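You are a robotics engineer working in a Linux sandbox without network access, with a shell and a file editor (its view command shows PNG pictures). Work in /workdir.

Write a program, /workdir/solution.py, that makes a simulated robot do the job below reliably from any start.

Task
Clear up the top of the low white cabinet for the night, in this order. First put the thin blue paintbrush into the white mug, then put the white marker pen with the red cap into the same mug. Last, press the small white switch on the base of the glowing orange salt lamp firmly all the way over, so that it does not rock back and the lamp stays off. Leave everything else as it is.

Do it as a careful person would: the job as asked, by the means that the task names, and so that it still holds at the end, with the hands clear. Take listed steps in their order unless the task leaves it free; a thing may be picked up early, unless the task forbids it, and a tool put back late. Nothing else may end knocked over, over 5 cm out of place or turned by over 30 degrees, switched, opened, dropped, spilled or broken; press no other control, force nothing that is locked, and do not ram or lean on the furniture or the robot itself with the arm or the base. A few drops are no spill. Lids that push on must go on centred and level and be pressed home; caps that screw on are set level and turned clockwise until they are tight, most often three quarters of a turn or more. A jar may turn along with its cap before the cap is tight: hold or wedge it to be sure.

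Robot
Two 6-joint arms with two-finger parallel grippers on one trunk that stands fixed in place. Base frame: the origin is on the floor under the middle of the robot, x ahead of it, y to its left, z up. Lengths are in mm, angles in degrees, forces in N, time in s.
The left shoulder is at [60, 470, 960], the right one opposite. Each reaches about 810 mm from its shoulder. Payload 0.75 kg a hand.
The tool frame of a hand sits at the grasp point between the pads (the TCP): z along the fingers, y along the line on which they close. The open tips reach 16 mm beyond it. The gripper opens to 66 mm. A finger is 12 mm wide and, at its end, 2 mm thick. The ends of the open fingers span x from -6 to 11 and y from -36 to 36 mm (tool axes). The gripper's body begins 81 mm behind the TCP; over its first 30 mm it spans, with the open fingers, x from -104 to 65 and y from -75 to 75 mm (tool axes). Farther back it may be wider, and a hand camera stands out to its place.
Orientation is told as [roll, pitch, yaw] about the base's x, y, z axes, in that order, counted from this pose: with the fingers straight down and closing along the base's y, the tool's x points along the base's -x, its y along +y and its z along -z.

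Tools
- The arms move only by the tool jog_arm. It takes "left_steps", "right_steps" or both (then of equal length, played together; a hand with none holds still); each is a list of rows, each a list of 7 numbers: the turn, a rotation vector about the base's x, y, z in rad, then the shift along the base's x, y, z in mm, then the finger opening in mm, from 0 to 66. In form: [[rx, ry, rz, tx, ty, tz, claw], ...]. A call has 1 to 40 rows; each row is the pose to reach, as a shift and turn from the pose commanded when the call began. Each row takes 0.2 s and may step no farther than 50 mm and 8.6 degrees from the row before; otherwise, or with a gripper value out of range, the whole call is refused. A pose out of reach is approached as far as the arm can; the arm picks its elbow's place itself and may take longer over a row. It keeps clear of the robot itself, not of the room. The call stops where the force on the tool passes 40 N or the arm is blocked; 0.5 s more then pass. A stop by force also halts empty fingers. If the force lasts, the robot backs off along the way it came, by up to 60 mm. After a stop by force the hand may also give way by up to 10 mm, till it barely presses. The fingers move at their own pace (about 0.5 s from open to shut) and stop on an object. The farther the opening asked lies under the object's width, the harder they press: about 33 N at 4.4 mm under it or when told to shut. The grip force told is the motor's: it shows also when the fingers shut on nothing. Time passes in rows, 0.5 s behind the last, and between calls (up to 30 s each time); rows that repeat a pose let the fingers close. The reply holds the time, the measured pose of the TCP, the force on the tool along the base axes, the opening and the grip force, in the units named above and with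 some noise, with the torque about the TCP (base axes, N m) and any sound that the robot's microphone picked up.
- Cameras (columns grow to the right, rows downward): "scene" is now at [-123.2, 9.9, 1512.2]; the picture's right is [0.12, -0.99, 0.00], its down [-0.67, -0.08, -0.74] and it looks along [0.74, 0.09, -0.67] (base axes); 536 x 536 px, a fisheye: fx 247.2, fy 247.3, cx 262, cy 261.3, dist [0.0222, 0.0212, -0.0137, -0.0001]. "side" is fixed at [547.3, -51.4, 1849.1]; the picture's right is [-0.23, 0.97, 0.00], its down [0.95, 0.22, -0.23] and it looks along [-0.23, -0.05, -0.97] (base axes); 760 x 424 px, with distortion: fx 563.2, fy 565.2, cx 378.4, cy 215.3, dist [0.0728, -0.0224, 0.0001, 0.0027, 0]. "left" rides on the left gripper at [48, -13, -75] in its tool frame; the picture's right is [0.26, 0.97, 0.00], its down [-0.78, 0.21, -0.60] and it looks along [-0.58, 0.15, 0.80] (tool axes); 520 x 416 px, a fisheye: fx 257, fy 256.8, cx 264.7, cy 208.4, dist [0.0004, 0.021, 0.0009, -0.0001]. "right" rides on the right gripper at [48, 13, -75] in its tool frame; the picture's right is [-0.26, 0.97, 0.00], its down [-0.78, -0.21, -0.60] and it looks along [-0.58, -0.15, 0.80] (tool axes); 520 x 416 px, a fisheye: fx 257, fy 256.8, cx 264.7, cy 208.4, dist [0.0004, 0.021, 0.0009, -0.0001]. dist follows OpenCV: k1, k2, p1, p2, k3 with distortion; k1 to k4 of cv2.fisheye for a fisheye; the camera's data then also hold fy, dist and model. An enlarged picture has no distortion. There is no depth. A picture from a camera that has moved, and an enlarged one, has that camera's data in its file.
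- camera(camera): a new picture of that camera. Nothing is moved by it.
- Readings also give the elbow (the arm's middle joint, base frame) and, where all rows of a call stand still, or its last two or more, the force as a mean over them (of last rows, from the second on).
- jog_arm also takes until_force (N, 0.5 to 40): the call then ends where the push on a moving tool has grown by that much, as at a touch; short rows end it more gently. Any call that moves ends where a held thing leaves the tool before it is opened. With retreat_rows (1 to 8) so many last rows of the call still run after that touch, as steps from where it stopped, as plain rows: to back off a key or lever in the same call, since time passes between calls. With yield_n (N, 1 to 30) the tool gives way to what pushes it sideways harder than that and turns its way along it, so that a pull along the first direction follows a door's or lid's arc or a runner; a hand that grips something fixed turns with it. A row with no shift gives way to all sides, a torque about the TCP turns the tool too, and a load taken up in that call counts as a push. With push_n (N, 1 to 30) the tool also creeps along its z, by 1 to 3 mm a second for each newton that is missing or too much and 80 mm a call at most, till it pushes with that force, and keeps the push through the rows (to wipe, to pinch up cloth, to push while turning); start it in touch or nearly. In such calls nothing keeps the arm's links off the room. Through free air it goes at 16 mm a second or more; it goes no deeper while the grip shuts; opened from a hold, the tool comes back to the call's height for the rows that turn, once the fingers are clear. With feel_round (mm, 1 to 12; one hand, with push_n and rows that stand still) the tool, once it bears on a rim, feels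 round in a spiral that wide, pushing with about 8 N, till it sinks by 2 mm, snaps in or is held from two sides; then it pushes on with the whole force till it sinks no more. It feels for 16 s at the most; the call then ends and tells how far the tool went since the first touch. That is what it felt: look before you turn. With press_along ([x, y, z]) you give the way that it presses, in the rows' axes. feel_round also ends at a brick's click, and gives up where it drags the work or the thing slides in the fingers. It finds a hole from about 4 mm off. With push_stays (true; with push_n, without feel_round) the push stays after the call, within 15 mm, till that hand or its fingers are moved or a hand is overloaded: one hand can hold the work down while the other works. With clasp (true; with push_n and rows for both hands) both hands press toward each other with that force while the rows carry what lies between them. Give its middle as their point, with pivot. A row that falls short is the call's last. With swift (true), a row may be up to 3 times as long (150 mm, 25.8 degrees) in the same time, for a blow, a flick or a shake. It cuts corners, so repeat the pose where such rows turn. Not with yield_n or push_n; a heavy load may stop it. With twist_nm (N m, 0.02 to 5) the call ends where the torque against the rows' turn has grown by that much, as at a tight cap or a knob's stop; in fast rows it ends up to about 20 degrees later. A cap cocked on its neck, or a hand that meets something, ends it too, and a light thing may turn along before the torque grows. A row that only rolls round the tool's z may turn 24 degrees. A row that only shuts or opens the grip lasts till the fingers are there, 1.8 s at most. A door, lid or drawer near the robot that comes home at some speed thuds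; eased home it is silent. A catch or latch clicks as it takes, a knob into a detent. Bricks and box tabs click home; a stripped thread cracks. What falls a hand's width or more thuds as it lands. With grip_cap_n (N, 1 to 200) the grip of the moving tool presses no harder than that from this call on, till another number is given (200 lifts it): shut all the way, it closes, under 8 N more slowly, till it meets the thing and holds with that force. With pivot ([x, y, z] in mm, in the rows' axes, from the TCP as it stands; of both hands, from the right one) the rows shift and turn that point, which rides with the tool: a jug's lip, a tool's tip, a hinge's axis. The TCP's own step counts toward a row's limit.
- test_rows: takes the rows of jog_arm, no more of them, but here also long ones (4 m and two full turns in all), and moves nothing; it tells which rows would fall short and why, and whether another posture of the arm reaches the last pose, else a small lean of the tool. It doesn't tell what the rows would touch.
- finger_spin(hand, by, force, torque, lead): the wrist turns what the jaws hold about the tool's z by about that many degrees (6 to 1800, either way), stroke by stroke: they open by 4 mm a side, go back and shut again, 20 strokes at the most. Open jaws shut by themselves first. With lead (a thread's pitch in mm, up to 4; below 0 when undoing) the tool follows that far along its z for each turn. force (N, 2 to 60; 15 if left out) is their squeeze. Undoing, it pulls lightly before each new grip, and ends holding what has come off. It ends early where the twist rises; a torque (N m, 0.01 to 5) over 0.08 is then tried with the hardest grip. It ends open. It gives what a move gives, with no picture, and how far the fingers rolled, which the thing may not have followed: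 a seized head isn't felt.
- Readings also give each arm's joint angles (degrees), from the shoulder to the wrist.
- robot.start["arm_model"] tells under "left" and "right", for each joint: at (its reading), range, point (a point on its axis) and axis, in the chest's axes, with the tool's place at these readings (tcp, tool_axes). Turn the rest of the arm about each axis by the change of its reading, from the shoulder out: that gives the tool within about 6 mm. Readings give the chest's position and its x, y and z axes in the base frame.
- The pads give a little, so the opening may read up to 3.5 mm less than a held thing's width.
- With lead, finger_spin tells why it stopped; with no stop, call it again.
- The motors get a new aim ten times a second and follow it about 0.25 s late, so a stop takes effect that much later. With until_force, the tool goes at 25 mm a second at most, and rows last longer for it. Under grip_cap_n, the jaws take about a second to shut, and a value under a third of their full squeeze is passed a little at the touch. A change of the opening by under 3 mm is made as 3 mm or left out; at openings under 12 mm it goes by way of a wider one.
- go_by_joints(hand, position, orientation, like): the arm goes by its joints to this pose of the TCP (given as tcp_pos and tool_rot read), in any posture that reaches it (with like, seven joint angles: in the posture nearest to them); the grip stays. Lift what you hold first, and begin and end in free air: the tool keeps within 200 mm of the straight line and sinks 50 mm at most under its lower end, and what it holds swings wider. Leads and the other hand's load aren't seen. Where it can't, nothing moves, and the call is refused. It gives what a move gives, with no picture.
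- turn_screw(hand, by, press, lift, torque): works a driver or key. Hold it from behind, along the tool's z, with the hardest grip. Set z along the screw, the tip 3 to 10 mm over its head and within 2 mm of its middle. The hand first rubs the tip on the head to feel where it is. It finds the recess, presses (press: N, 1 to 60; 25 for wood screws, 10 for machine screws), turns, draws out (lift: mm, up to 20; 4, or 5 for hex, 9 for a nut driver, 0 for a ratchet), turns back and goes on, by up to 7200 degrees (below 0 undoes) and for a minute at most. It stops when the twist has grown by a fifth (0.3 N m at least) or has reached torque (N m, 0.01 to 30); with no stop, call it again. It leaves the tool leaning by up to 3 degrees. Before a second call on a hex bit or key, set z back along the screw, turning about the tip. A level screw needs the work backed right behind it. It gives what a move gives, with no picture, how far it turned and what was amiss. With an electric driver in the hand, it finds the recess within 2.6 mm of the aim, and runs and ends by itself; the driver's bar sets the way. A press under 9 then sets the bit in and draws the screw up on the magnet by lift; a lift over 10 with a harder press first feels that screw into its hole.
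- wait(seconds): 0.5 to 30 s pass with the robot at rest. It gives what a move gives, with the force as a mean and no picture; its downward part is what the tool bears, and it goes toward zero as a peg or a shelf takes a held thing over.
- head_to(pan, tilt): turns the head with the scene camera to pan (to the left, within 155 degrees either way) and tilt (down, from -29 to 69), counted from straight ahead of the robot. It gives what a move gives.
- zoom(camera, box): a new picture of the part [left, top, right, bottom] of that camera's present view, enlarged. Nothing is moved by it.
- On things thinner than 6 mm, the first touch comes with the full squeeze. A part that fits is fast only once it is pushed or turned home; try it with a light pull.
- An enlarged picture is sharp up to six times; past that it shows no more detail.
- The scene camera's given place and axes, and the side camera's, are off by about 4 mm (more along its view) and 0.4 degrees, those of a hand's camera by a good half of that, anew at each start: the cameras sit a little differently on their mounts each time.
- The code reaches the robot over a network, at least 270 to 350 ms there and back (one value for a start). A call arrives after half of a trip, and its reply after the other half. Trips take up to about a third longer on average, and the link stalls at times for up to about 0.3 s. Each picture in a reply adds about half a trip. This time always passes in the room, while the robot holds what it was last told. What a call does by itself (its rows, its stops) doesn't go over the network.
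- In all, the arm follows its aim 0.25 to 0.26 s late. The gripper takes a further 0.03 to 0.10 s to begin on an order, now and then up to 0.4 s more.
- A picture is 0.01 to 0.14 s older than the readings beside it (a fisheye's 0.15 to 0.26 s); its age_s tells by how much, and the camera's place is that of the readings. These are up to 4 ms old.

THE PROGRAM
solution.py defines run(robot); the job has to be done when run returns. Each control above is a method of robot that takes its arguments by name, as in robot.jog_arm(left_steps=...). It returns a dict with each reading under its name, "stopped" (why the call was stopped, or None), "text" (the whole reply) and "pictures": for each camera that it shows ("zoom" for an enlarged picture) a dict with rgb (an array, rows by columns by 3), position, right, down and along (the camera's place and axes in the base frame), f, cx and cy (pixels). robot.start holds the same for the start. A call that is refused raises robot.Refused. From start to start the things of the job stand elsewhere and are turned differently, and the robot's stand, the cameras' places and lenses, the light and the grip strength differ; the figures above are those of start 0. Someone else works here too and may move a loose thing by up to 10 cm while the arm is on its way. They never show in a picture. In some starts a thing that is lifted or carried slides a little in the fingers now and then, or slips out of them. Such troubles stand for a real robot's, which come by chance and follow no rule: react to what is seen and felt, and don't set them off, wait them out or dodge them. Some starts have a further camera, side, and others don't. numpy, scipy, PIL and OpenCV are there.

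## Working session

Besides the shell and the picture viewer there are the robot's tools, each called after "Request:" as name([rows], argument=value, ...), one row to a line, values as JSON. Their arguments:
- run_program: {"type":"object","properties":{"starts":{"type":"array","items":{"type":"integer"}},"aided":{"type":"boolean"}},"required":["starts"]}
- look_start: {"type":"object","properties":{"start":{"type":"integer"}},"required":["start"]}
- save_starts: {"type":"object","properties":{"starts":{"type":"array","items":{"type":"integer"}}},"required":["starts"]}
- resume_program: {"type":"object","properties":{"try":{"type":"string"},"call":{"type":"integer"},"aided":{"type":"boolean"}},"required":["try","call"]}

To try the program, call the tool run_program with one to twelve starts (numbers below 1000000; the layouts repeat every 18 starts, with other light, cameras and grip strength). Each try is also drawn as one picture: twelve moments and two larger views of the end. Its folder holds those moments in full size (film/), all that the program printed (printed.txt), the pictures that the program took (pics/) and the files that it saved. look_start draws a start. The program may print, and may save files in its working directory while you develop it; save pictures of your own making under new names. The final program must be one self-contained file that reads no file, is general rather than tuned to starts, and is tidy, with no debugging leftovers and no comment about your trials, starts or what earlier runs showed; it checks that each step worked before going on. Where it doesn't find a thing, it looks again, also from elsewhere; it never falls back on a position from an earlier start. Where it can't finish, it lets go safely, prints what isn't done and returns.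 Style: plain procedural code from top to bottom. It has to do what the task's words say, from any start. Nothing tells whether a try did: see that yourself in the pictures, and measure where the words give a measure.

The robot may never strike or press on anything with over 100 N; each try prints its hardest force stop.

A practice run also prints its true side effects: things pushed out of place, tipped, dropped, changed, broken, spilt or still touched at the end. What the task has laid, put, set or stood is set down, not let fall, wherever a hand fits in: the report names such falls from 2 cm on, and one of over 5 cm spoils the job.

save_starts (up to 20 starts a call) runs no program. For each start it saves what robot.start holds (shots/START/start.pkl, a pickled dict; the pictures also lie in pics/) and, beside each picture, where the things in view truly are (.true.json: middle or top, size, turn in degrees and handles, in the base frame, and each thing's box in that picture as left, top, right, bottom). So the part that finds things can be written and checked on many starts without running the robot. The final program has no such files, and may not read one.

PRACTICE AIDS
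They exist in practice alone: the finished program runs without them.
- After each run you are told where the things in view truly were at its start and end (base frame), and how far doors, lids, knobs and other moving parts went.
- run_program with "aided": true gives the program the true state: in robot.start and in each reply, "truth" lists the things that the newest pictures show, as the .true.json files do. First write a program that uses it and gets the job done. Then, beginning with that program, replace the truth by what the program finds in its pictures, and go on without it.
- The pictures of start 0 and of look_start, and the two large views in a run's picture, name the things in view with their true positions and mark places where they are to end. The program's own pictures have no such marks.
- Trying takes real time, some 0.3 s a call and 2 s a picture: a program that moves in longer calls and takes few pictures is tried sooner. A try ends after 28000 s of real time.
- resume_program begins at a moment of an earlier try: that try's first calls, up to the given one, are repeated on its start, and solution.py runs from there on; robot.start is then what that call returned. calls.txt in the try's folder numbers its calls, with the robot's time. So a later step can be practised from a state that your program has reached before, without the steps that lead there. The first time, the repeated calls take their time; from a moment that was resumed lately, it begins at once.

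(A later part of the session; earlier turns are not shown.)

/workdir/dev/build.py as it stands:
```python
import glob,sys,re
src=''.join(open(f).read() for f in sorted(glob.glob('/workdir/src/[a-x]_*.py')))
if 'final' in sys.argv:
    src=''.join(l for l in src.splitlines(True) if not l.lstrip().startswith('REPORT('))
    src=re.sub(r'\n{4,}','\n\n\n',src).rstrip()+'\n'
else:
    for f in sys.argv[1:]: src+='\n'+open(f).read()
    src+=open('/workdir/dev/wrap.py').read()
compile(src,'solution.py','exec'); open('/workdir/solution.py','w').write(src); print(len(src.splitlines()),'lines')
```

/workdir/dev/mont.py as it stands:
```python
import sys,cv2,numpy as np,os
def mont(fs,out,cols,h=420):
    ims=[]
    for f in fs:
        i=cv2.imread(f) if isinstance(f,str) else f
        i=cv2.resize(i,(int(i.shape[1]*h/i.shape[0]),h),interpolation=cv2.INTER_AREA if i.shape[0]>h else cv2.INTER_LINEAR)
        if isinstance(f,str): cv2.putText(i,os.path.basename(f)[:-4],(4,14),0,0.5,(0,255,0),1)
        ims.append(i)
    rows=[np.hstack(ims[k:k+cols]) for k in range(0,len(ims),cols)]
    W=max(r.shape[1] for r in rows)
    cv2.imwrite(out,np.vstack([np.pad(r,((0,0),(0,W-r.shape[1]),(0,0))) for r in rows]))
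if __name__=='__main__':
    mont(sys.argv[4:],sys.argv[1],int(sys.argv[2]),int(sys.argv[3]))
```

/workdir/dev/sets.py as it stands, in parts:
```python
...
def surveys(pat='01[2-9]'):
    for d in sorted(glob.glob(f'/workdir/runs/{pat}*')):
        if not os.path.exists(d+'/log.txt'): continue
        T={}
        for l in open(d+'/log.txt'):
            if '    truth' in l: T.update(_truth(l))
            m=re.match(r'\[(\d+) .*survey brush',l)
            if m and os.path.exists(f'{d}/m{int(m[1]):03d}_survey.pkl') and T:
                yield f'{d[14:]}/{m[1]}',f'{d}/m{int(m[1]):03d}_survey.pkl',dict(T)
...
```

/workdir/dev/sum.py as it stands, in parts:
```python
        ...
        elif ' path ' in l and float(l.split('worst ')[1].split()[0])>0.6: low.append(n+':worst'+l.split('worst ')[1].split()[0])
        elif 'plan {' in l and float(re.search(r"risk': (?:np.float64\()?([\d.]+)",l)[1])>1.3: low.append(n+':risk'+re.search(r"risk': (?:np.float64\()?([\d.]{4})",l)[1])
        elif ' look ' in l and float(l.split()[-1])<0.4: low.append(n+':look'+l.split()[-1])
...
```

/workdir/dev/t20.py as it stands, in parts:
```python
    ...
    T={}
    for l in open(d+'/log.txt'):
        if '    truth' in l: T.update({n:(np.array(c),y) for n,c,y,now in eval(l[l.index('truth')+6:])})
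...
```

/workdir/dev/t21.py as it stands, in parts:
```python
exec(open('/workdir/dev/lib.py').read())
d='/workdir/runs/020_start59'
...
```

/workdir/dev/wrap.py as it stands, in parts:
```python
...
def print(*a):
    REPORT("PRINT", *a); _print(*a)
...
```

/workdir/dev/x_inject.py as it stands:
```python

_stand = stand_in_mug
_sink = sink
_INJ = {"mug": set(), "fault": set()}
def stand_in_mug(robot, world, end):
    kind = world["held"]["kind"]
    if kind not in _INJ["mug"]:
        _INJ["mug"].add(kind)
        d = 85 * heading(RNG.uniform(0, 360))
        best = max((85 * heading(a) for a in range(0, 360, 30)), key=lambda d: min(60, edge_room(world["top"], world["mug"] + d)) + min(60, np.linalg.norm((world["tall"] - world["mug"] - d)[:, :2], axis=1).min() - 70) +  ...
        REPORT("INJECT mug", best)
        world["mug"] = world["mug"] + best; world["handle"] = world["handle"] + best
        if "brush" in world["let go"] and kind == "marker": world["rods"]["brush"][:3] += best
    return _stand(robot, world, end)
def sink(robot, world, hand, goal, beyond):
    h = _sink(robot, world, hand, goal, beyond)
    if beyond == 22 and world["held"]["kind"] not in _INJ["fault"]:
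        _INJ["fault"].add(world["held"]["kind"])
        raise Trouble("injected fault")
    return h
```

Request:
run_program(starts=[82,83,84,85,86,87,88,89,90,91,92,99], aided=true)

```text
start 82: the program ran to its end; ended at 292 s after 185 calls; force stops 0; side effects: none; picture: runs/025_start82/film.png
truly, at the start (base frame, mm): art brush middle [372.0, 278.0, 745.0], turned 145.0 degrees; mug middle [450.0, -219.0, 787.0], turned 37.0 degrees; marker pen middle [340.0, -141.0, 749.0], turned 91.0 degrees; lamp switch middle [420.0, -25.0, 764.0], slid to 5.0 (shut -5.0, open 5.0); salt lamp middle [489.0, -30.0, 840.0], turned 90.0 degrees; lid middle [590.0, -310.0, 950.0], turned 90.0 degrees; water bottle middle [590.0, -310.0, 846.0], turned 90.0 degrees; salt lamp cord middle [593.0, 159.0, 755.0]; salt lamp plug middle [688.0, 210.0, 860.0], turned -90.0 degrees; spray bottle trigger middle [602.0, -448.0, 965.0], turned to -0.0 degrees (shut 0.0, open 20.0); spray bottle middle [570.0, -430.0, 875.0], turned 150.0 degrees
truly, at the end (base frame, mm): art brush middle [461.0, -252.0, 839.0], turned -47.0 degrees; mug middle [450.0, -219.0, 787.0], turned 37.0 degrees; marker pen middle [433.0, -250.0, 814.0], turned 77.0 degrees; lamp switch middle [420.0, -37.0, 764.0], slid to -5.0 (shut -5.0, open 5.0); spray bottle trigger middle [602.0, -448.0, 965.0], turned to -0.0 degrees (shut 0.0, open 20.0); lid middle [590.0, -310.0, 950.0], turned 90.0 degrees; spray bottle middle [570.0, -430.0, 875.0], turned 150.0 degrees
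truly, parts that move: lamp switch slides from -5 (shut) to 5 (open) mm: 5 at the start, -5 to 5 on the way, -5 at the end; spray bottle trigger turns from 0 (shut) to 20 (open) degrees: -0 at the start, -0 to -0 on the way, -0 at the end; left cabinet door turns from 0 (shut) to 105 (open) degrees: 0 at the start, 0 to 0 on the way, 0 at the end; right cabinet door turns from 0 (shut) to 105 (open) degrees: 0 at the start, 0 to 0 on the way, 0 at the end
Done: put the paintbrush into the mug.
Done: put the marker into the mug.
Done: switch the lamp off.
calls 185 pics 35 sim 290 s real 421 s

start 83: the program ran to its end; ended at 298 s after 194 calls; force stops 0; side effects: none; picture: runs/025_start83/film.png
truly, at the start (base frame, mm): art brush middle [517.0, 309.0, 745.0], turned 146.0 degrees; mug middle [513.0, -391.0, 787.0], turned 170.0 degrees; marker pen middle [484.0, -130.0, 749.0], turned -106.0 degrees; lamp switch middle [570.0, 25.0, 764.0], slid to 5.0 (shut -5.0, open 5.0); lid middle [740.0, -260.0, 950.0], turned 90.0 degrees; salt lamp middle [639.0, 20.0, 840.0], turned 90.0 degrees; water bottle middle [740.0, -260.0, 846.0], turned 90.0 degrees; spray bottle middle [720.0, -380.0, 875.0], turned 150.0 degrees
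truly, at the end (base frame, mm): art brush middle [547.0, -423.0, 840.0], turned -68.0 degrees; mug middle [513.0, -391.0, 787.0], turned 170.0 degrees; marker pen middle [524.0, -408.0, 814.0], turned 5.0 degrees; lamp switch middle [570.0, 15.0, 764.0], slid to -5.0 (shut -5.0, open 5.0)
truly, parts that move: lamp switch slides from -5 (shut) to 5 (open) mm: 5 at the start, -5 to 5 on the way, -5 at the end; left cabinet door turns from 0 (shut) to 105 (open) degrees: 0 at the start, 0 to 0 on the way, 0 at the end; right cabinet door turns from 0 (shut) to 105 (open) degrees: 0 at the start, 0 to 0 on the way, 0 at the end
Done: put the paintbrush into the mug.
Done: put the marker into the mug.
Done: switch the lamp off.
calls 194 pics 35 sim 296 s real 434 s

start 84: the program ran to its end; ended at 308 s after 196 calls; force stops 0; side effects: none; picture: runs/025_start84/film.png
truly, at the start (base frame, mm): art brush middle [383.0, 161.0, 745.0], turned 155.0 degrees; mug middle [384.0, -314.0, 787.0], turned -69.0 degrees; marker pen middle [404.0, -161.0, 749.0], turned -11.0 degrees; lamp switch middle [420.0, -25.0, 764.0], slid to 5.0 (shut -5.0, open 5.0); salt lamp middle [489.0, -30.0, 840.0], turned 90.0 degrees; lid middle [590.0, -310.0, 950.0], turned 90.0 degrees; salt lamp cord middle [593.0, 159.0, 755.0]; salt lamp plug middle [688.0, 210.0, 860.0], turned -90.0 degrees; water bottle middle [590.0, -310.0, 846.0], turned 90.0 degrees
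truly, at the end (base frame, mm): art brush middle [384.0, -263.0, 842.0], turned 60.0 degrees; mug middle [384.0, -314.0, 787.0], turned -69.0 degrees; marker pen middle [388.0, -283.0, 813.0], turned -134.0 degrees; lamp switch middle [420.0, -35.0, 764.0], slid to -5.0 (shut -5.0, open 5.0); spray bottle trigger middle [602.0, -448.0, 965.0], turned to -0.0 degrees (shut 0.0, open 20.0); lid middle [590.0, -310.0, 950.0], turned 90.0 degrees; spray bottle middle [570.0, -430.0, 875.0], turned 150.0 degrees
truly, parts that move: lamp switch slides from -5 (shut) to 5 (open) mm: 5 at the start, -5 to 5 on the way, -5 at the end; left cabinet door turns from 0 (shut) to 105 (open) degrees: 0 at the start, 0 to 0 on the way, 0 at the end; right cabinet door turns from 0 (shut) to 105 (open) degrees: 0 at the start, 0 to 0 on the way, 0 at the end; spray bottle trigger turns from 0 (shut) to 20 (open) degrees: -0 at the start, -0 to -0 on the way, -0 at the end
Done: put the paintbrush into the mug.
Done: put the marker into the mug.
Done: switch the lamp off.
calls 196 pics 35 sim 306 s real 456 s

start 85: the program ran to its end; ended at 225 s after 140 calls; force stops 0; side effects: none; picture: runs/025_start85/film.png
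truly, at the start (base frame, mm): art brush middle [486.0, -13.0, 745.0], turned -133.0 degrees; mug middle [521.0, -590.0, 787.0], turned 1.0 degrees; marker pen middle [542.0, -466.0, 749.0], turned 50.0 degrees; lamp switch middle [520.0, -225.0, 764.0], slid to 5.0 (shut -5.0, open 5.0); lid middle [690.0, -510.0, 950.0], turned 90.0 degrees; salt lamp middle [589.0, -230.0, 840.0], turned 90.0 degrees; spray bottle trigger middle [702.0, -648.0, 965.0], turned to -0.0 degrees (shut 0.0, open 20.0)
truly, at the end (base frame, mm): art brush middle [508.0, -622.0, 840.0], turned -77.0 degrees; mug middle [521.0, -590.0, 787.0], turned 1.0 degrees; marker pen middle [508.0, -593.0, 813.0], turned -125.0 degrees; lamp switch middle [520.0, -235.0, 764.0], slid to -5.0 (shut -5.0, open 5.0)
truly, parts that move: lamp switch slides from -5 (shut) to 5 (open) mm: 5 at the start, -5 to 5 on the way, -5 at the end; spray bottle trigger turns from 0 (shut) to 20 (open) degrees: -0 at the start, -0 to -0 on the way, -0 at the end; left cabinet door turns from 0 (shut) to 105 (open) degrees: 0 at the start, 0 to 0 on the way, 0 at the end; right cabinet door turns from 0 (shut) to 105 (open) degrees: 0 at the start, 0 to 0 on the way, 0 at the end
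Done: put the paintbrush into the mug.
Done: put the marker into the mug.
Done: switch the lamp off.
calls 140 pics 27 sim 222 s real 333 s

start 86: the program ran to its end; ended at 318 s after 191 calls; force stops 0; side effects: none; picture: runs/025_start86/film.png
truly, at the start (base frame, mm): art brush middle [430.0, 298.0, 745.0], turned 14.0 degrees; mug middle [464.0, -328.0, 787.0], turned 0.0 degrees; marker pen middle [453.0, -121.0, 749.0], turned -173.0 degrees; lamp switch middle [470.0, 25.0, 764.0], slid to 5.0 (shut -5.0, open 5.0); lid middle [640.0, -260.0, 950.0], turned 90.0 degrees; salt lamp middle [539.0, 20.0, 840.0], turned 90.0 degrees; water bottle middle [640.0, -260.0, 846.0], turned 90.0 degrees
truly, at the end (base frame, mm): art brush middle [462.0, -357.0, 840.0], turned -67.0 degrees; mug middle [464.0, -328.0, 787.0], turned 1.0 degrees; marker pen middle [446.0, -348.0, 815.0], turned 82.0 degrees; lamp switch middle [470.0, 15.0, 764.0], slid to -5.0 (shut -5.0, open 5.0)
truly, parts that move: lamp switch slides from -5 (shut) to 5 (open) mm: 5 at the start, -5 to 5 on the way, -5 at the end; left cabinet door turns from 0 (shut) to 105 (open) degrees: 0 at the start, 0 to 0 on the way, 0 at the end; right cabinet door turns from 0 (shut) to 105 (open) degrees: 0 at the start, 0 to 0 on the way, 0 at the end
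Trying again: the brush has been moved.
Done: put the paintbrush into the mug.
Done: put the marker into the mug.
Done: switch the lamp off.
calls 191 pics 41 sim 316 s real 473 s

start 87: the program ran to its end; ended at 320 s after 205 calls; force stops 0; side effects: none; picture: runs/025_start87/film.png
truly, at the start (base frame, mm): art brush middle [450.0, 109.0, 745.0], turned -82.0 degrees; mug middle [574.0, -247.0, 787.0], turned 138.0 degrees; marker pen middle [408.0, -165.0, 749.0], turned 86.0 degrees; lamp switch middle [520.0, -25.0, 764.0], slid to 5.0 (shut -5.0, open 5.0); lid middle [690.0, -310.0, 950.0], turned 90.0 degrees; water bottle middle [690.0, -310.0, 846.0], turned 90.0 degrees; salt lamp middle [589.0, -30.0, 840.0], turned 90.0 degrees; spray bottle middle [670.0, -430.0, 875.0], turned 150.0 degrees
truly, at the end (base frame, mm): art brush middle [605.0, -288.0, 841.0], turned -40.0 degrees; mug middle [574.0, -247.0, 787.0], turned 138.0 degrees; marker pen middle [573.0, -256.0, 810.0], turned 7.0 degrees; lamp switch middle [520.0, -36.0, 764.0], slid to -5.0 (shut -5.0, open 5.0)
truly, parts that move: lamp switch slides from -5 (shut) to 5 (open) mm: 5 at the start, -5 to 5 on the way, -5 at the end; left cabinet door turns from 0 (shut) to 105 (open) degrees: 0 at the start, 0 to 0 on the way, 0 at the end; right cabinet door turns from 0 (shut) to 105 (open) degrees: 0 at the start, 0 to 0 on the way, 0 at the end
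Trying again: the brush has been moved.
Done: put the paintbrush into the mug.
Done: put the marker into the mug.
Done: switch the lamp off.
calls 205 pics 40 sim 318 s real 487 s

start 88: the program ran to its end; ended at 295 s after 190 calls; force stops 1, the hardest at 40 N; side effects: none; picture: runs/025_start88/film.png
truly, at the start (base frame, mm): art brush middle [541.0, 268.0, 745.0], turned -82.0 degrees; mug middle [495.0, -386.0, 787.0], turned 85.0 degrees; marker pen middle [579.0, -163.0, 749.0], turned -179.0 degrees; lamp switch middle [570.0, -25.0, 764.0], slid to 5.0 (shut -5.0, open 5.0); salt lamp middle [639.0, -30.0, 840.0], turned 90.0 degrees; lid middle [740.0, -310.0, 950.0], turned 90.0 degrees
truly, at the end (base frame, mm): art brush middle [505.0, -435.0, 839.0], turned -69.0 degrees; mug middle [495.0, -386.0, 787.0], turned 85.0 degrees; marker pen middle [506.0, -391.0, 814.0], turned -84.0 degrees; lamp switch middle [570.0, -35.0, 764.0], slid to -5.0 (shut -5.0, open 5.0)
truly, parts that move: lamp switch slides from -5 (shut) to 5 (open) mm: 5 at the start, -5 to 5 on the way, -5 at the end; left cabinet door turns from 0 (shut) to 105 (open) degrees: 0 at the start, 0 to 0 on the way, 0 at the end; spray bottle trigger turns from 0 (shut) to 20 (open) degrees: -0 at the start, -0 to -0 on the way, -0 at the end; right cabinet door turns from 0 (shut) to 105 (open) degrees: 0 at the start, 0 to 0 on the way, 0 at the end
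Done: put the paintbrush into the mug.
Done: put the marker into the mug.
Done: switch the lamp off.
calls 190 pics 35 sim 292 s real 430 s

start 89: the program ran to its end; ended at 286 s after 180 calls; force stops 0; side effects: none; picture: runs/025_start89/film.png
truly, at the start (base frame, mm): art brush middle [420.0, 53.0, 745.0], turned 96.0 degrees; mug middle [457.0, -366.0, 787.0], turned 51.0 degrees; marker pen middle [521.0, -176.0, 749.0], turned -12.0 degrees; lamp switch middle [470.0, 25.0, 764.0], slid to 5.0 (shut -5.0, open 5.0); salt lamp middle [538.0, 20.0, 840.0], turned 90.0 degrees; lid middle [640.0, -260.0, 950.0], turned 90.0 degrees; salt lamp cord middle [643.0, 209.0, 755.0]; water bottle middle [640.0, -260.0, 846.0], turned 90.0 degrees
truly, at the end (base frame, mm): art brush middle [472.0, -400.0, 840.0], turned -41.0 degrees; mug middle [457.0, -366.0, 787.0], turned 51.0 degrees; marker pen middle [435.0, -392.0, 814.0], turned 31.0 degrees; lamp switch middle [470.0, 15.0, 764.0], slid to -5.0 (shut -5.0, open 5.0)
truly, parts that move: lamp switch slides from -5 (shut) to 5 (open) mm: 5 at the start, -5 to 5 on the way, -5 at the end; left cabinet door turns from 0 (shut) to 105 (open) degrees: 0 at the start, 0 to 0 on the way, 0 at the end; right cabinet door turns from 0 (shut) to 105 (open) degrees: 0 at the start, 0 to 0 on the way, 0 at the end
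Done: put the paintbrush into the mug.
Done: put the marker into the mug.
Done: switch the lamp off.
calls 180 pics 34 sim 284 s real 434 s

start 90: the program ran to its end; ended at 282 s after 182 calls; force stops 0; side effects: none; picture: runs/025_start90/film.png
truly, at the start (base frame, mm): art brush middle [488.0, 260.0, 745.0], turned -61.0 degrees; mug middle [460.0, -401.0, 787.0], turned -22.0 degrees; marker pen middle [454.0, -117.0, 749.0], turned 166.0 degrees; lamp switch middle [470.0, 25.0, 764.0], slid to 5.0 (shut -5.0, open 5.0); salt lamp middle [539.0, 20.0, 840.0], turned 90.0 degrees; lid middle [640.0, -260.0, 950.0], turned 90.0 degrees; water bottle middle [640.0, -260.0, 846.0], turned 90.0 degrees; spray bottle trigger middle [652.0, -398.0, 965.0], turned to -0.0 degrees (shut 0.0, open 20.0); salt lamp cord middle [643.0, 209.0, 755.0]; spray bottle middle [620.0, -380.0, 875.0], turned 150.0 degrees
truly, at the end (base frame, mm): art brush middle [449.0, -426.0, 840.0], turned -83.0 degrees; mug middle [460.0, -401.0, 787.0], turned -22.0 degrees; marker pen middle [432.0, -407.0, 814.0], turned 46.0 degrees; lamp switch middle [470.0, 5.0, 764.0], slid to -5.0 (shut -5.0, open 5.0)
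truly, parts that move: lamp switch slides from -5 (shut) to 5 (open) mm: 5 at the start, -5 to 5 on the way, -5 at the end; spray bottle trigger turns from 0 (shut) to 20 (open) degrees: -0 at the start, -0 to -0 on the way, -0 at the end; left cabinet door turns from 0 (shut) to 105 (open) degrees: 0 at the start, 0 to 0 on the way, 0 at the end; right cabinet door turns from 0 (shut) to 105 (open) degrees: 0 at the start, 0 to 0 on the way, 0 at the end
Done: put the paintbrush into the mug.
Done: put the marker into the mug.
Done: switch the lamp off.
calls 182 pics 35 sim 280 s real 399 s

start 91: the program ran to its end; ended at 304 s after 190 calls; force stops 0; side effects: none; picture: runs/025_start91/film.png
truly, at the start (base frame, mm): art brush middle [468.0, 324.0, 745.0], turned -105.0 degrees; mug middle [593.0, -187.0, 787.0], turned 147.0 degrees; marker pen middle [524.0, -43.0, 749.0], turned 99.0 degrees; lamp switch middle [570.0, 25.0, 764.0], slid to 5.0 (shut -5.0, open 5.0); salt lamp middle [639.0, 20.0, 840.0], turned 90.0 degrees; lid middle [740.0, -260.0, 950.0], turned 90.0 degrees
truly, at the end (base frame, mm): art brush middle [638.0, -211.0, 840.0], turned -22.0 degrees; mug middle [593.0, -187.0, 787.0], turned 147.0 degrees; marker pen middle [611.0, -181.0, 814.0], turned 47.0 degrees; lamp switch middle [570.0, 15.0, 764.0], slid to -5.0 (shut -5.0, open 5.0)
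truly, parts that move: lamp switch slides from -5 (shut) to 5 (open) mm: 5 at the start, -5 to 5 on the way, -5 at the end; left cabinet door turns from 0 (shut) to 105 (open) degrees: 0 at the start, 0 to 0 on the way, 0 at the end; right cabinet door turns from 0 (shut) to 105 (open) degrees: 0 at the start, 0 to 0 on the way, 0 at the end; spray bottle trigger turns from 0 (shut) to 20 (open) degrees: -0 at the start, -0 to -0 on the way, -0 at the end
Done: put the paintbrush into the mug.
Done: put the marker into the mug.
Done: switch the lamp off.
calls 190 pics 34 sim 302 s real 428 s

start 92: the program ran to its end; ended at 405 s after 240 calls; force stops 0; side effects: none; picture: runs/025_start92/film.png
truly, at the start (base frame, mm): art brush middle [611.0, 215.0, 745.0], turned 83.0 degrees; mug middle [597.0, -214.0, 787.0], turned 74.0 degrees; marker pen middle [514.0, -98.0, 749.0], turned -10.0 degrees; lamp switch middle [570.0, 25.0, 764.0], slid to 5.0 (shut -5.0, open 5.0); salt lamp middle [639.0, 20.0, 840.0], turned 90.0 degrees
truly, at the end (base frame, mm): art brush middle [625.0, -229.0, 840.0], turned 5.0 degrees; mug middle [597.0, -214.0, 787.0], turned 74.0 degrees; marker pen middle [598.0, -215.0, 814.0], turned 50.0 degrees; lamp switch middle [570.0, 15.0, 764.0], slid to -5.0 (shut -5.0, open 5.0)
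truly, parts that move: lamp switch slides from -5 (shut) to 5 (open) mm: 5 at the start, -5 to 5 on the way, -5 at the end; left cabinet door turns from 0 (shut) to 105 (open) degrees: 0 at the start, 0 to 0 on the way, 0 at the end; spray bottle trigger turns from 0 (shut) to 20 (open) degrees: -0 at the start, -0 to -0 on the way, -0 at the end; right cabinet door turns from 0 (shut) to 105 (open) degrees: 0 at the start, 0 to 0 on the way, 0 at the end
Trying again: the brush has been moved.
Done: put the paintbrush into the mug.
Done: put the marker into the mug.
Done: switch the lamp off.
calls 240 pics 45 sim 403 s real 555 s

start 99: the program ran to its end; ended at 415 s after 240 calls; force stops 1, the hardest at 40 N; side effects: none; picture: runs/025_start99/film.png
truly, at the start (base frame, mm): art brush middle [272.0, 185.0, 745.0], turned -28.0 degrees; mug middle [732.0, -167.0, 787.0], turned 106.0 degrees; marker pen middle [561.0, -1.0, 749.0], turned 39.0 degrees; lamp switch middle [456.0, 138.0, 764.0], slid to 5.0 (shut -5.0, open 5.0); salt lamp middle [508.0, 183.0, 840.0], turned 135.0 degrees; salt lamp plug middle [479.0, 494.0, 860.0], turned -45.0 degrees; salt lamp cord middle [449.0, 390.0, 755.0]
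truly, at the end (base frame, mm): art brush middle [734.0, -150.0, 843.0], turned 72.0 degrees; mug middle [732.0, -167.0, 787.0], turned 106.0 degrees; marker pen middle [735.0, -193.0, 814.0], turned 86.0 degrees; lamp switch middle [466.0, 129.0, 764.0], slid to -5.0 (shut -5.0, open 5.0); salt lamp plug middle [479.0, 494.0, 860.0], turned -45.0 degrees; salt lamp cord middle [448.0, 389.0, 755.0]
truly, parts that move: lamp switch slides from -5 (shut) to 5 (open) mm: 5 at the start, -5 to 5 on the way, -5 at the end; left cabinet door turns from 0 (shut) to 105 (open) degrees: 0 at the start, 0 to 0 on the way, 0 at the end; spray bottle trigger turns from 0 (shut) to 20 (open) degrees: -0 at the start, -0 to -0 on the way, -0 at the end; right cabinet door turns from 0 (shut) to 105 (open) degrees: 0 at the start, 0 to 0 on the way, 0 at the end
Trying again: the brush has been moved.
Trying again: the right arm's move ended early (stopped in row 10 (right hand): the held thing left the tool; the commanded pose is now the measured one).
Done: put the paintbrush into the mug.
Done: put the marker into the mug.
Done: switch the lamp off.
calls 240 pics 44 sim 413 s real 552 s
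```

```bash
cd /workdir && python3 dev/sum.py 025
```

```text
025_start82 ['9.4', '-1.8'] |
025_start83 ['2.4', '-1.7'] |
025_start84 ['-14.6', '-7.1'] |
025_start85 ['0.2', '-1.1'] |
025_start86 ['9.5', '9.0'] 51:the brush has been moved. | 51:look0.29
025_start87 ['1.5', '5.1'] 12:the brush has been moved. | 140:pivot12.44
025_start88 ['4.6', '-4.7'] 118:FORCE |
025_start89 ['-1.1', '3.4'] |
025_start90 ['5.4', '-4.5'] |
025_start91 ['1.3', '-0.9'] |
025_start92 ['5.0', '0.8'] 55:the brush has been moved. |
025_start99 ['1.3', '5.5'] 12:the brush has been moved. 75:TEXT jog_arm ['right hand out of reach, approached as far as the arm can: row 19 133:SLIP 133:the right arm's move ended early (stopped in 230:FORCE |
```

View /workdir/runs/025_start99/film.png

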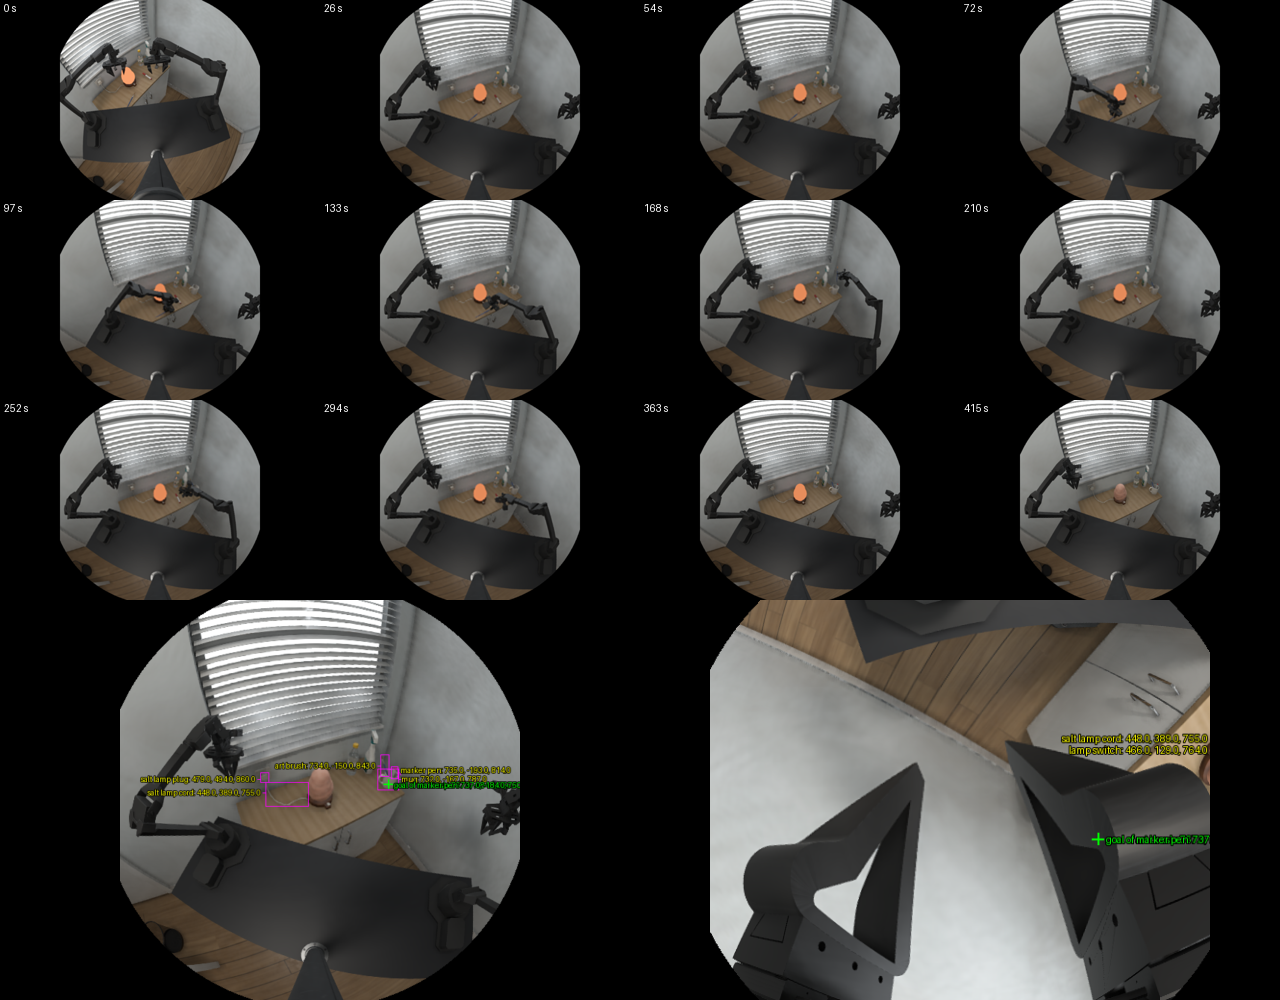

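```bash
cd /workdir && python3 dev/build.py final && python3 dev/lint.py && grep -n "REPORT\|MARK\|truth\|open(" solution.py; sed -n '/^def find_fixtures/,$p' solution.py
```

```text
1255 lines
undefined set()
'left' 'ij' 'down' 'along' 'dist' 'pale match' 'xyz' 'stopped' 'force' 'zoom' 'pan' 
longest [124, 124, 124, 124, 124, 124, 124, 124, 123, 122, 122, 122, 121, 121, 121, 121, 121, 120, 120, 120, 120, 120, 119, 119, 118, 117, 117, 117, 117, 117]
def find_fixtures(world, pic):
    """Note the top, the lamp, the mug and what else stands there.  Tells whether the picture shows them."""
    top, glow = find_top(pic, cloud(world["top"], [10, 10, 1.5], 400)), find_glow(pic)
    if top is None:
        return False
    switch = find_switch(pic, world["lamp"] if glow is None else glow, top[2] + 180)
    mug = find_mug(pic, top_cells(top, 3))
    if switch is None or mug is None:
        return False
    world.setdefault("side", np.sign(switch[4]))
    world.update(view=pic, top=top, tab=switch[:3], knob=switch[4], lamp=lamp_middle(switch[:3]), mug=mug,
                 handle=find_handle(pic, mug), tall=find_tall_things(pic, top, mug, switch[:3]))
    world["done"]["switch"] = glow is None and -world["side"] * switch[4] > 0.35 * KNOB_TRAVEL
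    return True


def find_rod(world, pic, kind, slack=0.0):
    """The fit, the rod, and whether it stands in the mug.  One that was put in is most likely still there."""
    lying, lying_fit = find_lying(pic, kind, world["top"], world["mug"], slack)
    standing, standing_fit = find_standing(pic, kind, world["mug"])
    if standing_fit > max(0.35, lying_fit + (-0.25 if kind in world["put in"] else 0.1)):
        return standing_fit, standing, True
    return lying_fit, lying, False


def find_mug_again(world, pic):
    cells = top_cells(world["top"], 3)
    return find_mug(pic, cells[np.linalg.norm((cells - world["mug"])[:, :2], axis=1) < 130])


def search_from_above(robot, world, kind):
    """Look with the hand cameras for a rod that the head camera doesn't show: the rod, and whether it is in the mug."""
    for spot in (world["mug"], *placed(world["top"], xyz(0, [-220, 220], MUG_RIM))):
        hand = nearest_hand(spot)
        x, y, _ = spot - shoulder(hand)
        axes = turn_z(np.degrees(np.arctan2(y, x))) @ turn_y((380 - np.hypot(x, y)) / 8) @ FINGERS_DOWN
        travel(robot, world, hand, spot - 280 * axes[:, 2], axes)
        pic = view_past_fingers(robot, world, hand)
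        park(robot, world)
        mug = find_mug_again(world, pic)
        if mug is not None:
            pic["position"] = pic["position"] + world["mug"] - mug
        fit, rod, in_mug = find_rod(world, pic, kind, slack=1.0)
        if fit > 0.4:
            return rod if in_mug else laid_level(kind, rod, 0), in_mug
    raise Trouble(f"the {kind} is not to be seen")


def survey(robot, world):
    """Find everything on the top afresh, with the hands out of the way, and note which steps are done."""
    park(robot, world)
    if "top" not in world:
        find_cabinet(robot, world)
    thirds = [placed(world["top"], xyz(*grid([-220, 200], [y - 190, y + 190], [TOP_Z]))) for y in (-300, 0, 300)]
    for glance in (0, 15, -15):
        turn_head(robot, world, world["pan"] + glance)
        pic = with_masks(stitched([scene_zoom(robot, world, np.vstack([part, part[2:] + 130 * UP])) for part in thirds]))
        if find_fixtures(world, pic):
            break
    else:
        raise Trouble("the mug or the lamp's switch is not to be seen")
    world["rods"] = {}
    for kind in RODS:
        fit, rod, in_mug = find_rod(world, pic, kind)
        world["rods"][kind], world["done"][kind] = (rod, in_mug) if fit > 0.3 else search_from_above(robot, world, kind)


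def correct_scene(world, error):
    """The hand camera sees things that much off from where the head camera put them."""
    shift = world["shift"] + error * [1, 1, 0]
    change = shift * min(1, 25 / (np.linalg.norm(shift) + 1e-9)) - world["shift"]
    fixtures = [world[name] for name in ("shift", "top", "tab", "lamp", "mug", "handle", "tall")]
    for place in [*fixtures, *world["rods"].values()]:
        place[..., :2] += change[:2]


# ---------------------------------------------------------------- the steps

def pick_up(robot, world, kind, plan):
    """Take the lying rod, steering by the hand camera."""
    hand, hold, rod = plan["hand"], plan["hold"], world["rods"][kind]
    set_fingers(robot, world, hand, RODS[kind]["opening"])
    place, axes = lying_pose(hold, rod, plan["bank"])
    travel(robot, world, hand, place + HOVER * UP, axes)
    station = -hold[:3] @ hold[3:]
    for look in range(4):
        found, fit = find_lying(view_past_fingers(robot, world, hand), kind, world["top"], world["mug"], 1.0, rod)
        if fit < 0.15:
            raise Trouble(f"the {kind} is no longer where it lay")
        found = laid_level(kind, found, station)
        error = found[:3] - rod[:3] + station * (found[3:] - rod[3:])
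        if np.linalg.norm(error) > 40 or angle_between(found[3:], rod[3:]) > 18:
            raise Trouble(f"the {kind} has been moved")
        if look == 0:
            correct_scene(world, error)
        rod = world["rods"][kind] = found
        place, axes = lying_pose(hold, rod, plan["bank"])
        move_to(robot, world, hand, place + 25 * UP, axes)
        if look > 0 and np.linalg.norm(np.cross(error, rod[3:])) < 6:
            break
    height = sink(robot, world, hand, place, 16)
    if height > 16:
        raise Trouble(f"the fingers met something over the {kind}")
    world["held"] = {"hand": hand, "kind": kind, "hold": hold, "home": rod}
    set_fingers(robot, world, hand, 0)
    check_grip(world)
    shift_by(robot, world, hand, plan_lift(world, hand, (kind, hold)))
    check_grip(world)


def holding(world):
    held = world["held"]
    return world["reply"][held["hand"] + "_gripper_width"] > 0.4 * RODS[held["kind"]]["radius"]


def check_grip(world):
    if not holding(world):
        raise Trouble(f"the {world['held']['kind']} is not in the fingers")


def let_go(robot, world):
    """Open the fingers and draw them back."""
    hand, kind = world["held"]["hand"], world["held"]["kind"]
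    world["held"] = None
    set_fingers(robot, world, hand, RODS[kind]["opening"])
    shift_by(robot, world, hand, retreat(pose_of(world, hand)[1]))


def lay_down(robot, world, rod, bank):
    """Lay the held rod there on the top, and lift the hand off it."""
    hand, kind, hold = (world["held"][key] for key in ("hand", "kind", "hold"))
    place, axes = lying_pose(hold, rod, bank)
    travel(robot, world, hand, place + LIFT * UP, axes, (kind, hold))
    check_grip(world)
    move_to(robot, world, hand, place + 25 * UP, axes, 4)
    sink(robot, world, hand, place, 16)
    world["held"], world["rods"][kind] = None, rod
    set_fingers(robot, world, hand, RODS[kind]["opening"])
    shift_by(robot, world, hand, HOVER * UP)


def mug_view(robot, world):
    """A close picture of the mug and what hangs over it, and where the mug stands in it."""
    pic = with_masks(scene_zoom(robot, world, world["mug"] + xyz(*grid([-130, 130], [-150, 150], [-30, 90]))))
    return pic, find_mug_again(world, pic)


def line_up(robot, world, end, way, higher):
    """Hang the held rod over the mug, steering by the head camera; its tip is that much higher than it seems.

    Tells the way into the mug, which is planned anew where there is none or the mug or the rod has moved.
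    """
    held = world["held"]
    hand, kind = held["hand"], held["kind"]
    for _ in range(10):
        if way is None:
            way = plan_way(world, kind, hand, held["hold"], end)
            over, _, axes = mug_poses(world, kind, held["hold"], end, way)
            travel(robot, world, hand, over + LIFT * UP, axes, (kind, held["hold"]))
            move_to(robot, world, hand, over, axes, 3)
        check_grip(world)
        pic, mug = mug_view(robot, world)
        if mug is None:
            raise Trouble("the mug is no longer to be seen")
        if np.linalg.norm(mug - world["mug"]) > 15:
            for other in world["put in"] - {kind}:
                world["rods"][other][:3] += mug - world["mug"]
            world["mug"], world["handle"], way = mug, find_handle(pic, mug), None
            continue
        place, axes = pose_of(world, hand)
        sight, turned_hold, fit = find_held(pic, kind, held["hold"], end, place, axes)
        tip = place_on_sight(pic, sight, lower_tip(kind, carried(held["hold"], place, axes), end))
        error = mug + xyz(*way[3:], MUG_GAP) - at_height(pic, sight, tip[2] + higher)
        if fit < 0.25:
            raise Trouble(f"the {kind} is not to be seen in the hand")
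        if angle_between(turned_hold[3:], held["hold"][3:]) > 18:
            held["hold"], way = turned_hold, None
            continue
        move_to(robot, world, hand, place + error, axes, 3)
        if np.linalg.norm(error[:2]) < 8:
            return way
    raise Trouble(f"the {kind} won't line up with the mug")


def stand_in_mug(robot, world, end):
    """Set the held rod on the mug's floor, and let go once it is felt and seen to be inside."""
    held, way, higher = world["held"], None, 0.0
    hand, kind = held["hand"], held["kind"]
    for _ in range(3):
        way = line_up(robot, world, end, way, higher)
        planned_over, planned_inside, _ = mug_poses(world, kind, held["hold"], end, way)
        over, axes = pose_of(world, hand)
        height = sink(robot, world, hand, over + planned_inside - planned_over, 22)
        pic, mug = mug_view(robot, world)
        moved = mug is not None and np.linalg.norm(mug - world["mug"]) > 20
        if height < 25 and not moved and not shows_before_mug(pic, kind, world["mug"]):
            world["rods"][kind] = carried(held["hold"], *pose_of(world, hand))
            world["put in"].add(kind)
            let_go(robot, world)
            return
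        move_to(robot, world, hand, over, axes, 5)
        touched = MUG_RIM if height > 55 else MUG_FLOOR
        higher = np.clip(higher + touched - MUG_FLOOR - height, -25, 25)
    raise Trouble(f"the {kind} won't go into the mug")


def push_switch(robot, world):
    """Set the fingers astride the knob, steering by the hand camera, and push it over against its stop."""
    hand, *slant = plan_switch(world)
    set_fingers(robot, world, hand, SWITCH_OPENING)
    place, axes = switch_pose(world, *slant)
    away = unit(UP - axes[:, 2])
    travel(robot, world, hand, place + HOVER * away, axes)
    for look in range(4):
        switch = find_switch(camera_view(robot, hand), lamp_middle(world["tab"]), world["tab"][2], slack=1.0)
        if switch is None:
            raise Trouble("the hand camera doesn't show the switch")
        error = (switch[:3] - world["tab"]) * [1, 1, 0]
        correct_scene(world, error)
        world["tab"], world["knob"] = switch[:3], switch[4]
        place, axes = switch_pose(world, *slant)
        place += switch[3] * UP
        move_to(robot, world, hand, place + (24 * UP if look else 32 * away), axes)
        if look > 0 and np.linalg.norm(error) < 4:
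            break
    height = sink(robot, world, hand, place, 12)
    if height > 16:
        raise Trouble("the fingers met something over the switch")
    feel_along(robot, world, hand, switch_way(world), 16, 23)
    shift_by(robot, world, hand, HOVER * away - 8 * switch_way(world))


def move_rod(robot, world, kind):
    """Bring the rod into the mug, or to a place from where it can be brought there."""
    plan = plan_pick(world, kind)
    if plan["risk"] > MOST_RISK:
        raise Trouble(f"the {kind} lies where no hand can take it safely")
    pick_up(robot, world, kind, plan)
    if "laid" in plan:
        lay_down(robot, world, plan["laid"], plan["lay bank"])
    else:
        stand_in_mug(robot, world, plan["end"])


def back_off(robot, world):
    """Lift the hands clear of the top, draw what is still held out of the mug, and lay it down."""
    held = world["held"]
    if held and not holding(world):
        let_go(robot, world)
    for hand in SIDE:
        place, axes = pose_of(world, hand)
        if place[2] < TOP_Z + LIFT:
            shift_by(robot, world, hand, LIFT * unit(UP - axes[:, 2]))
    if world["held"]:
        hand, kind, hold = held["hand"], held["kind"], held["hold"]
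        tip = min(rod_points(kind, carried(hold, *pose_of(world, hand)), 2), key=lambda point: point[2])
        if np.linalg.norm((tip - world["mug"])[:2]) < 2 * MUG_OUTER:
            shift_by(robot, world, hand, max(MUG_RIM + MUG_GAP + LIFT - tip[2], 0) * UP)
        lay_down(robot, world, *plan_rest(world, kind, hand, hold, held["home"]))


def run(robot):
    world = {"reply": robot.start, "shift": np.zeros(3), "held": None, "put in": set(), "done": dict.fromkeys(STEPS, False),
             "trail": {hand: np.zeros(6) for hand in SIDE}, "opening": dict.fromkeys(SIDE, FULL_OPENING)}
    for _ in range(ROUNDS):
        try:
            back_off(robot, world)
            survey(robot, world)
            step = next((name for name in STEPS if not world["done"][name]), None)
            if step is None:
                break
            if step == "switch":
                push_switch(robot, world)
            else:
                move_rod(robot, world, step)
        except (Trouble, robot.Refused) as trouble:
            print(f"Trying again: {trouble}.")
    try:
        back_off(robot, world)
        park(robot, world)
    except (Trouble, robot.Refused) as trouble:
        print(f"The hands may not be clear: {trouble}.")
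    for name, words in STEPS.items():
        print(f"{'Done' if world['done'][name] else 'Not done'}: {words}.")
```

```bash
cd /workdir && cat > dev/t23.py <<'E'
exec(open('/workdir/dev/lib.py').read())
import re
for d in sorted(glob.glob('/workdir/runs/01[89]*')+glob.glob('/workdir/runs/02[0245]*')):
    T={}; hist=[]; ev=None
    for l in open(d+'/log.txt'):
        if '    truth' in l:
            new={n:(np.array(c),y) for n,c,y,now in eval(l[l.index('truth')+6:])}
            for n in ('art brush','marker pen','mug'):
                if n in new and n in T and ev is None and new[n][0][2]<790 and T[n][0][2]<790 and np.linalg.norm(new[n][0]-T[n][0])>15 and not grip:
                    print(d[14:],'MOVED',n,T[n][0][:2],(new[n][0]-T[n][0])[:2],round(np.linalg.norm(new[n][0]-T[n][0])),'turn',(new[n][1]-T[n][1]+180)%360-180,end=' '); ev=1
            T.update(new)
        if '] grip ' in l: grip=True
        if 'survey brush' in l: grip=False
        if 'left the tool' in l and 'TEXT' in l: print(d[14:],'SLIP',end=' '); ev=2
        if ev and 'plan {' in l:
            print('risk',re.search(r"risk': (?:np.float64\()?([\d.]{4})",l)[1],'relay' if 'laid' in l else '', [(n[:3],T[n][0][:2].tolist()) for n in ('art brush','marker pen','mug')] if ev==2 else ''); ev=None
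E
python3 dev/t23.py
```

```text
018_start32 MOVED art brush [373.  62.] [51. 25.] 57 turn 11.0 risk 0.57 relay 
018_start34 MOVED art brush [478.   6.] [50. 72.] 88 turn 8.0 risk 0.70 relay 
018_start37 MOVED art brush [468. 324.] [ 64. -66.] 92 turn 13.0 risk 0.81 relay 
018_start38 MOVED marker pen [514. -98.] [ 72. -56.] 91 turn -2.0 risk 1.18  
019_start40 MOVED art brush [420.  98.] [ 49. -14.] 51 turn 13.0 risk 0.74 relay 
019_start42 SLIP risk 0.29  [('art', [354.0, 69.0]), ('mar', [396.0, -188.0]), ('mug', [341.0, -430.0])]
019_start43 MOVED art brush [417. 309.] [31. 45.] 55 turn 0.0 risk 0.55 relay 
019_start45 SLIP risk 1.33  [('art', [766.0, -167.0]), ('mar', [639.0, -24.0]), ('mug', [732.0, -167.0])]
019_start46 MOVED art brush [338. 117.] [69. 15.] 71 turn 19.0 risk 0.55 relay 
019_start46 SLIP risk 0.98 relay [('art', [459.0, -253.0]), ('mar', [352.0, -133.0]), ('mug', [450.0, -219.0])]
020_start53 MOVED art brush [381. -96.] [ -6. -56.] 56 turn 1.0 risk 0.06  
020_start56 MOVED art brush [468.  84.] [44. 87.] 97 turn 8.0 risk 0.88 relay 
020_start60 MOVED art brush [337. 123.] [ 22. -65.] 69 turn 3.0 risk 0.52 relay 
020_start61 MOVED art brush [385.  52.] [30. 57.] 64 turn 7.0 risk 0.56 relay 
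020_start63 MOVED marker pen [561.  -1.] [ 60. -19.] 63 turn 2.0 risk 0.45  
022_start72 SLIP risk 0.77  [('art', [449.0, -426.0]), ('mar', [453.0, -122.0]), ('mug', [460.0, -401.0])]
022_start73 MOVED art brush [468. 324.] [48. 38.] 61 turn 5.0 risk 0.81 relay 
022_start74 MOVED marker pen [514. -98.] [49. 16.] 52 turn 2.0 risk 0.48  
024_start77 MOVED art brush [513. 300.] [81. 28.] 86 turn 19.0 risk 0.65 relay 
024_start80 MOVED art brush [545. 277.] [-25. -80.] 84 turn -9.0 risk 0.84 relay 
024_start81 MOVED art brush [272. 185.] [60. -4.] 60 turn 2.0 risk 1.62 relay 
024_start81 SLIP risk 0.84  [('art', [377.0, 89.0]), ('mar', [561.0, -1.0]), ('mug', [732.0, -167.0])]
025_start86 MOVED art brush [381.  79.] [ 6. 90.] 90 turn 1.0 risk 0.54  
025_start87 MOVED art brush [450. 109.] [-23.  59.] 63 turn -1.0 risk 0.63 relay 
025_start92 MOVED art brush [467.  97.] [34. 93.] 99 turn 3.0 risk 0.91 relay 
025_start99 SLIP risk 0.37  [('art', [738.0, -151.0]), ('mar', [576.0, -2.0]), ('mug', [732.0, -167.0])]
```

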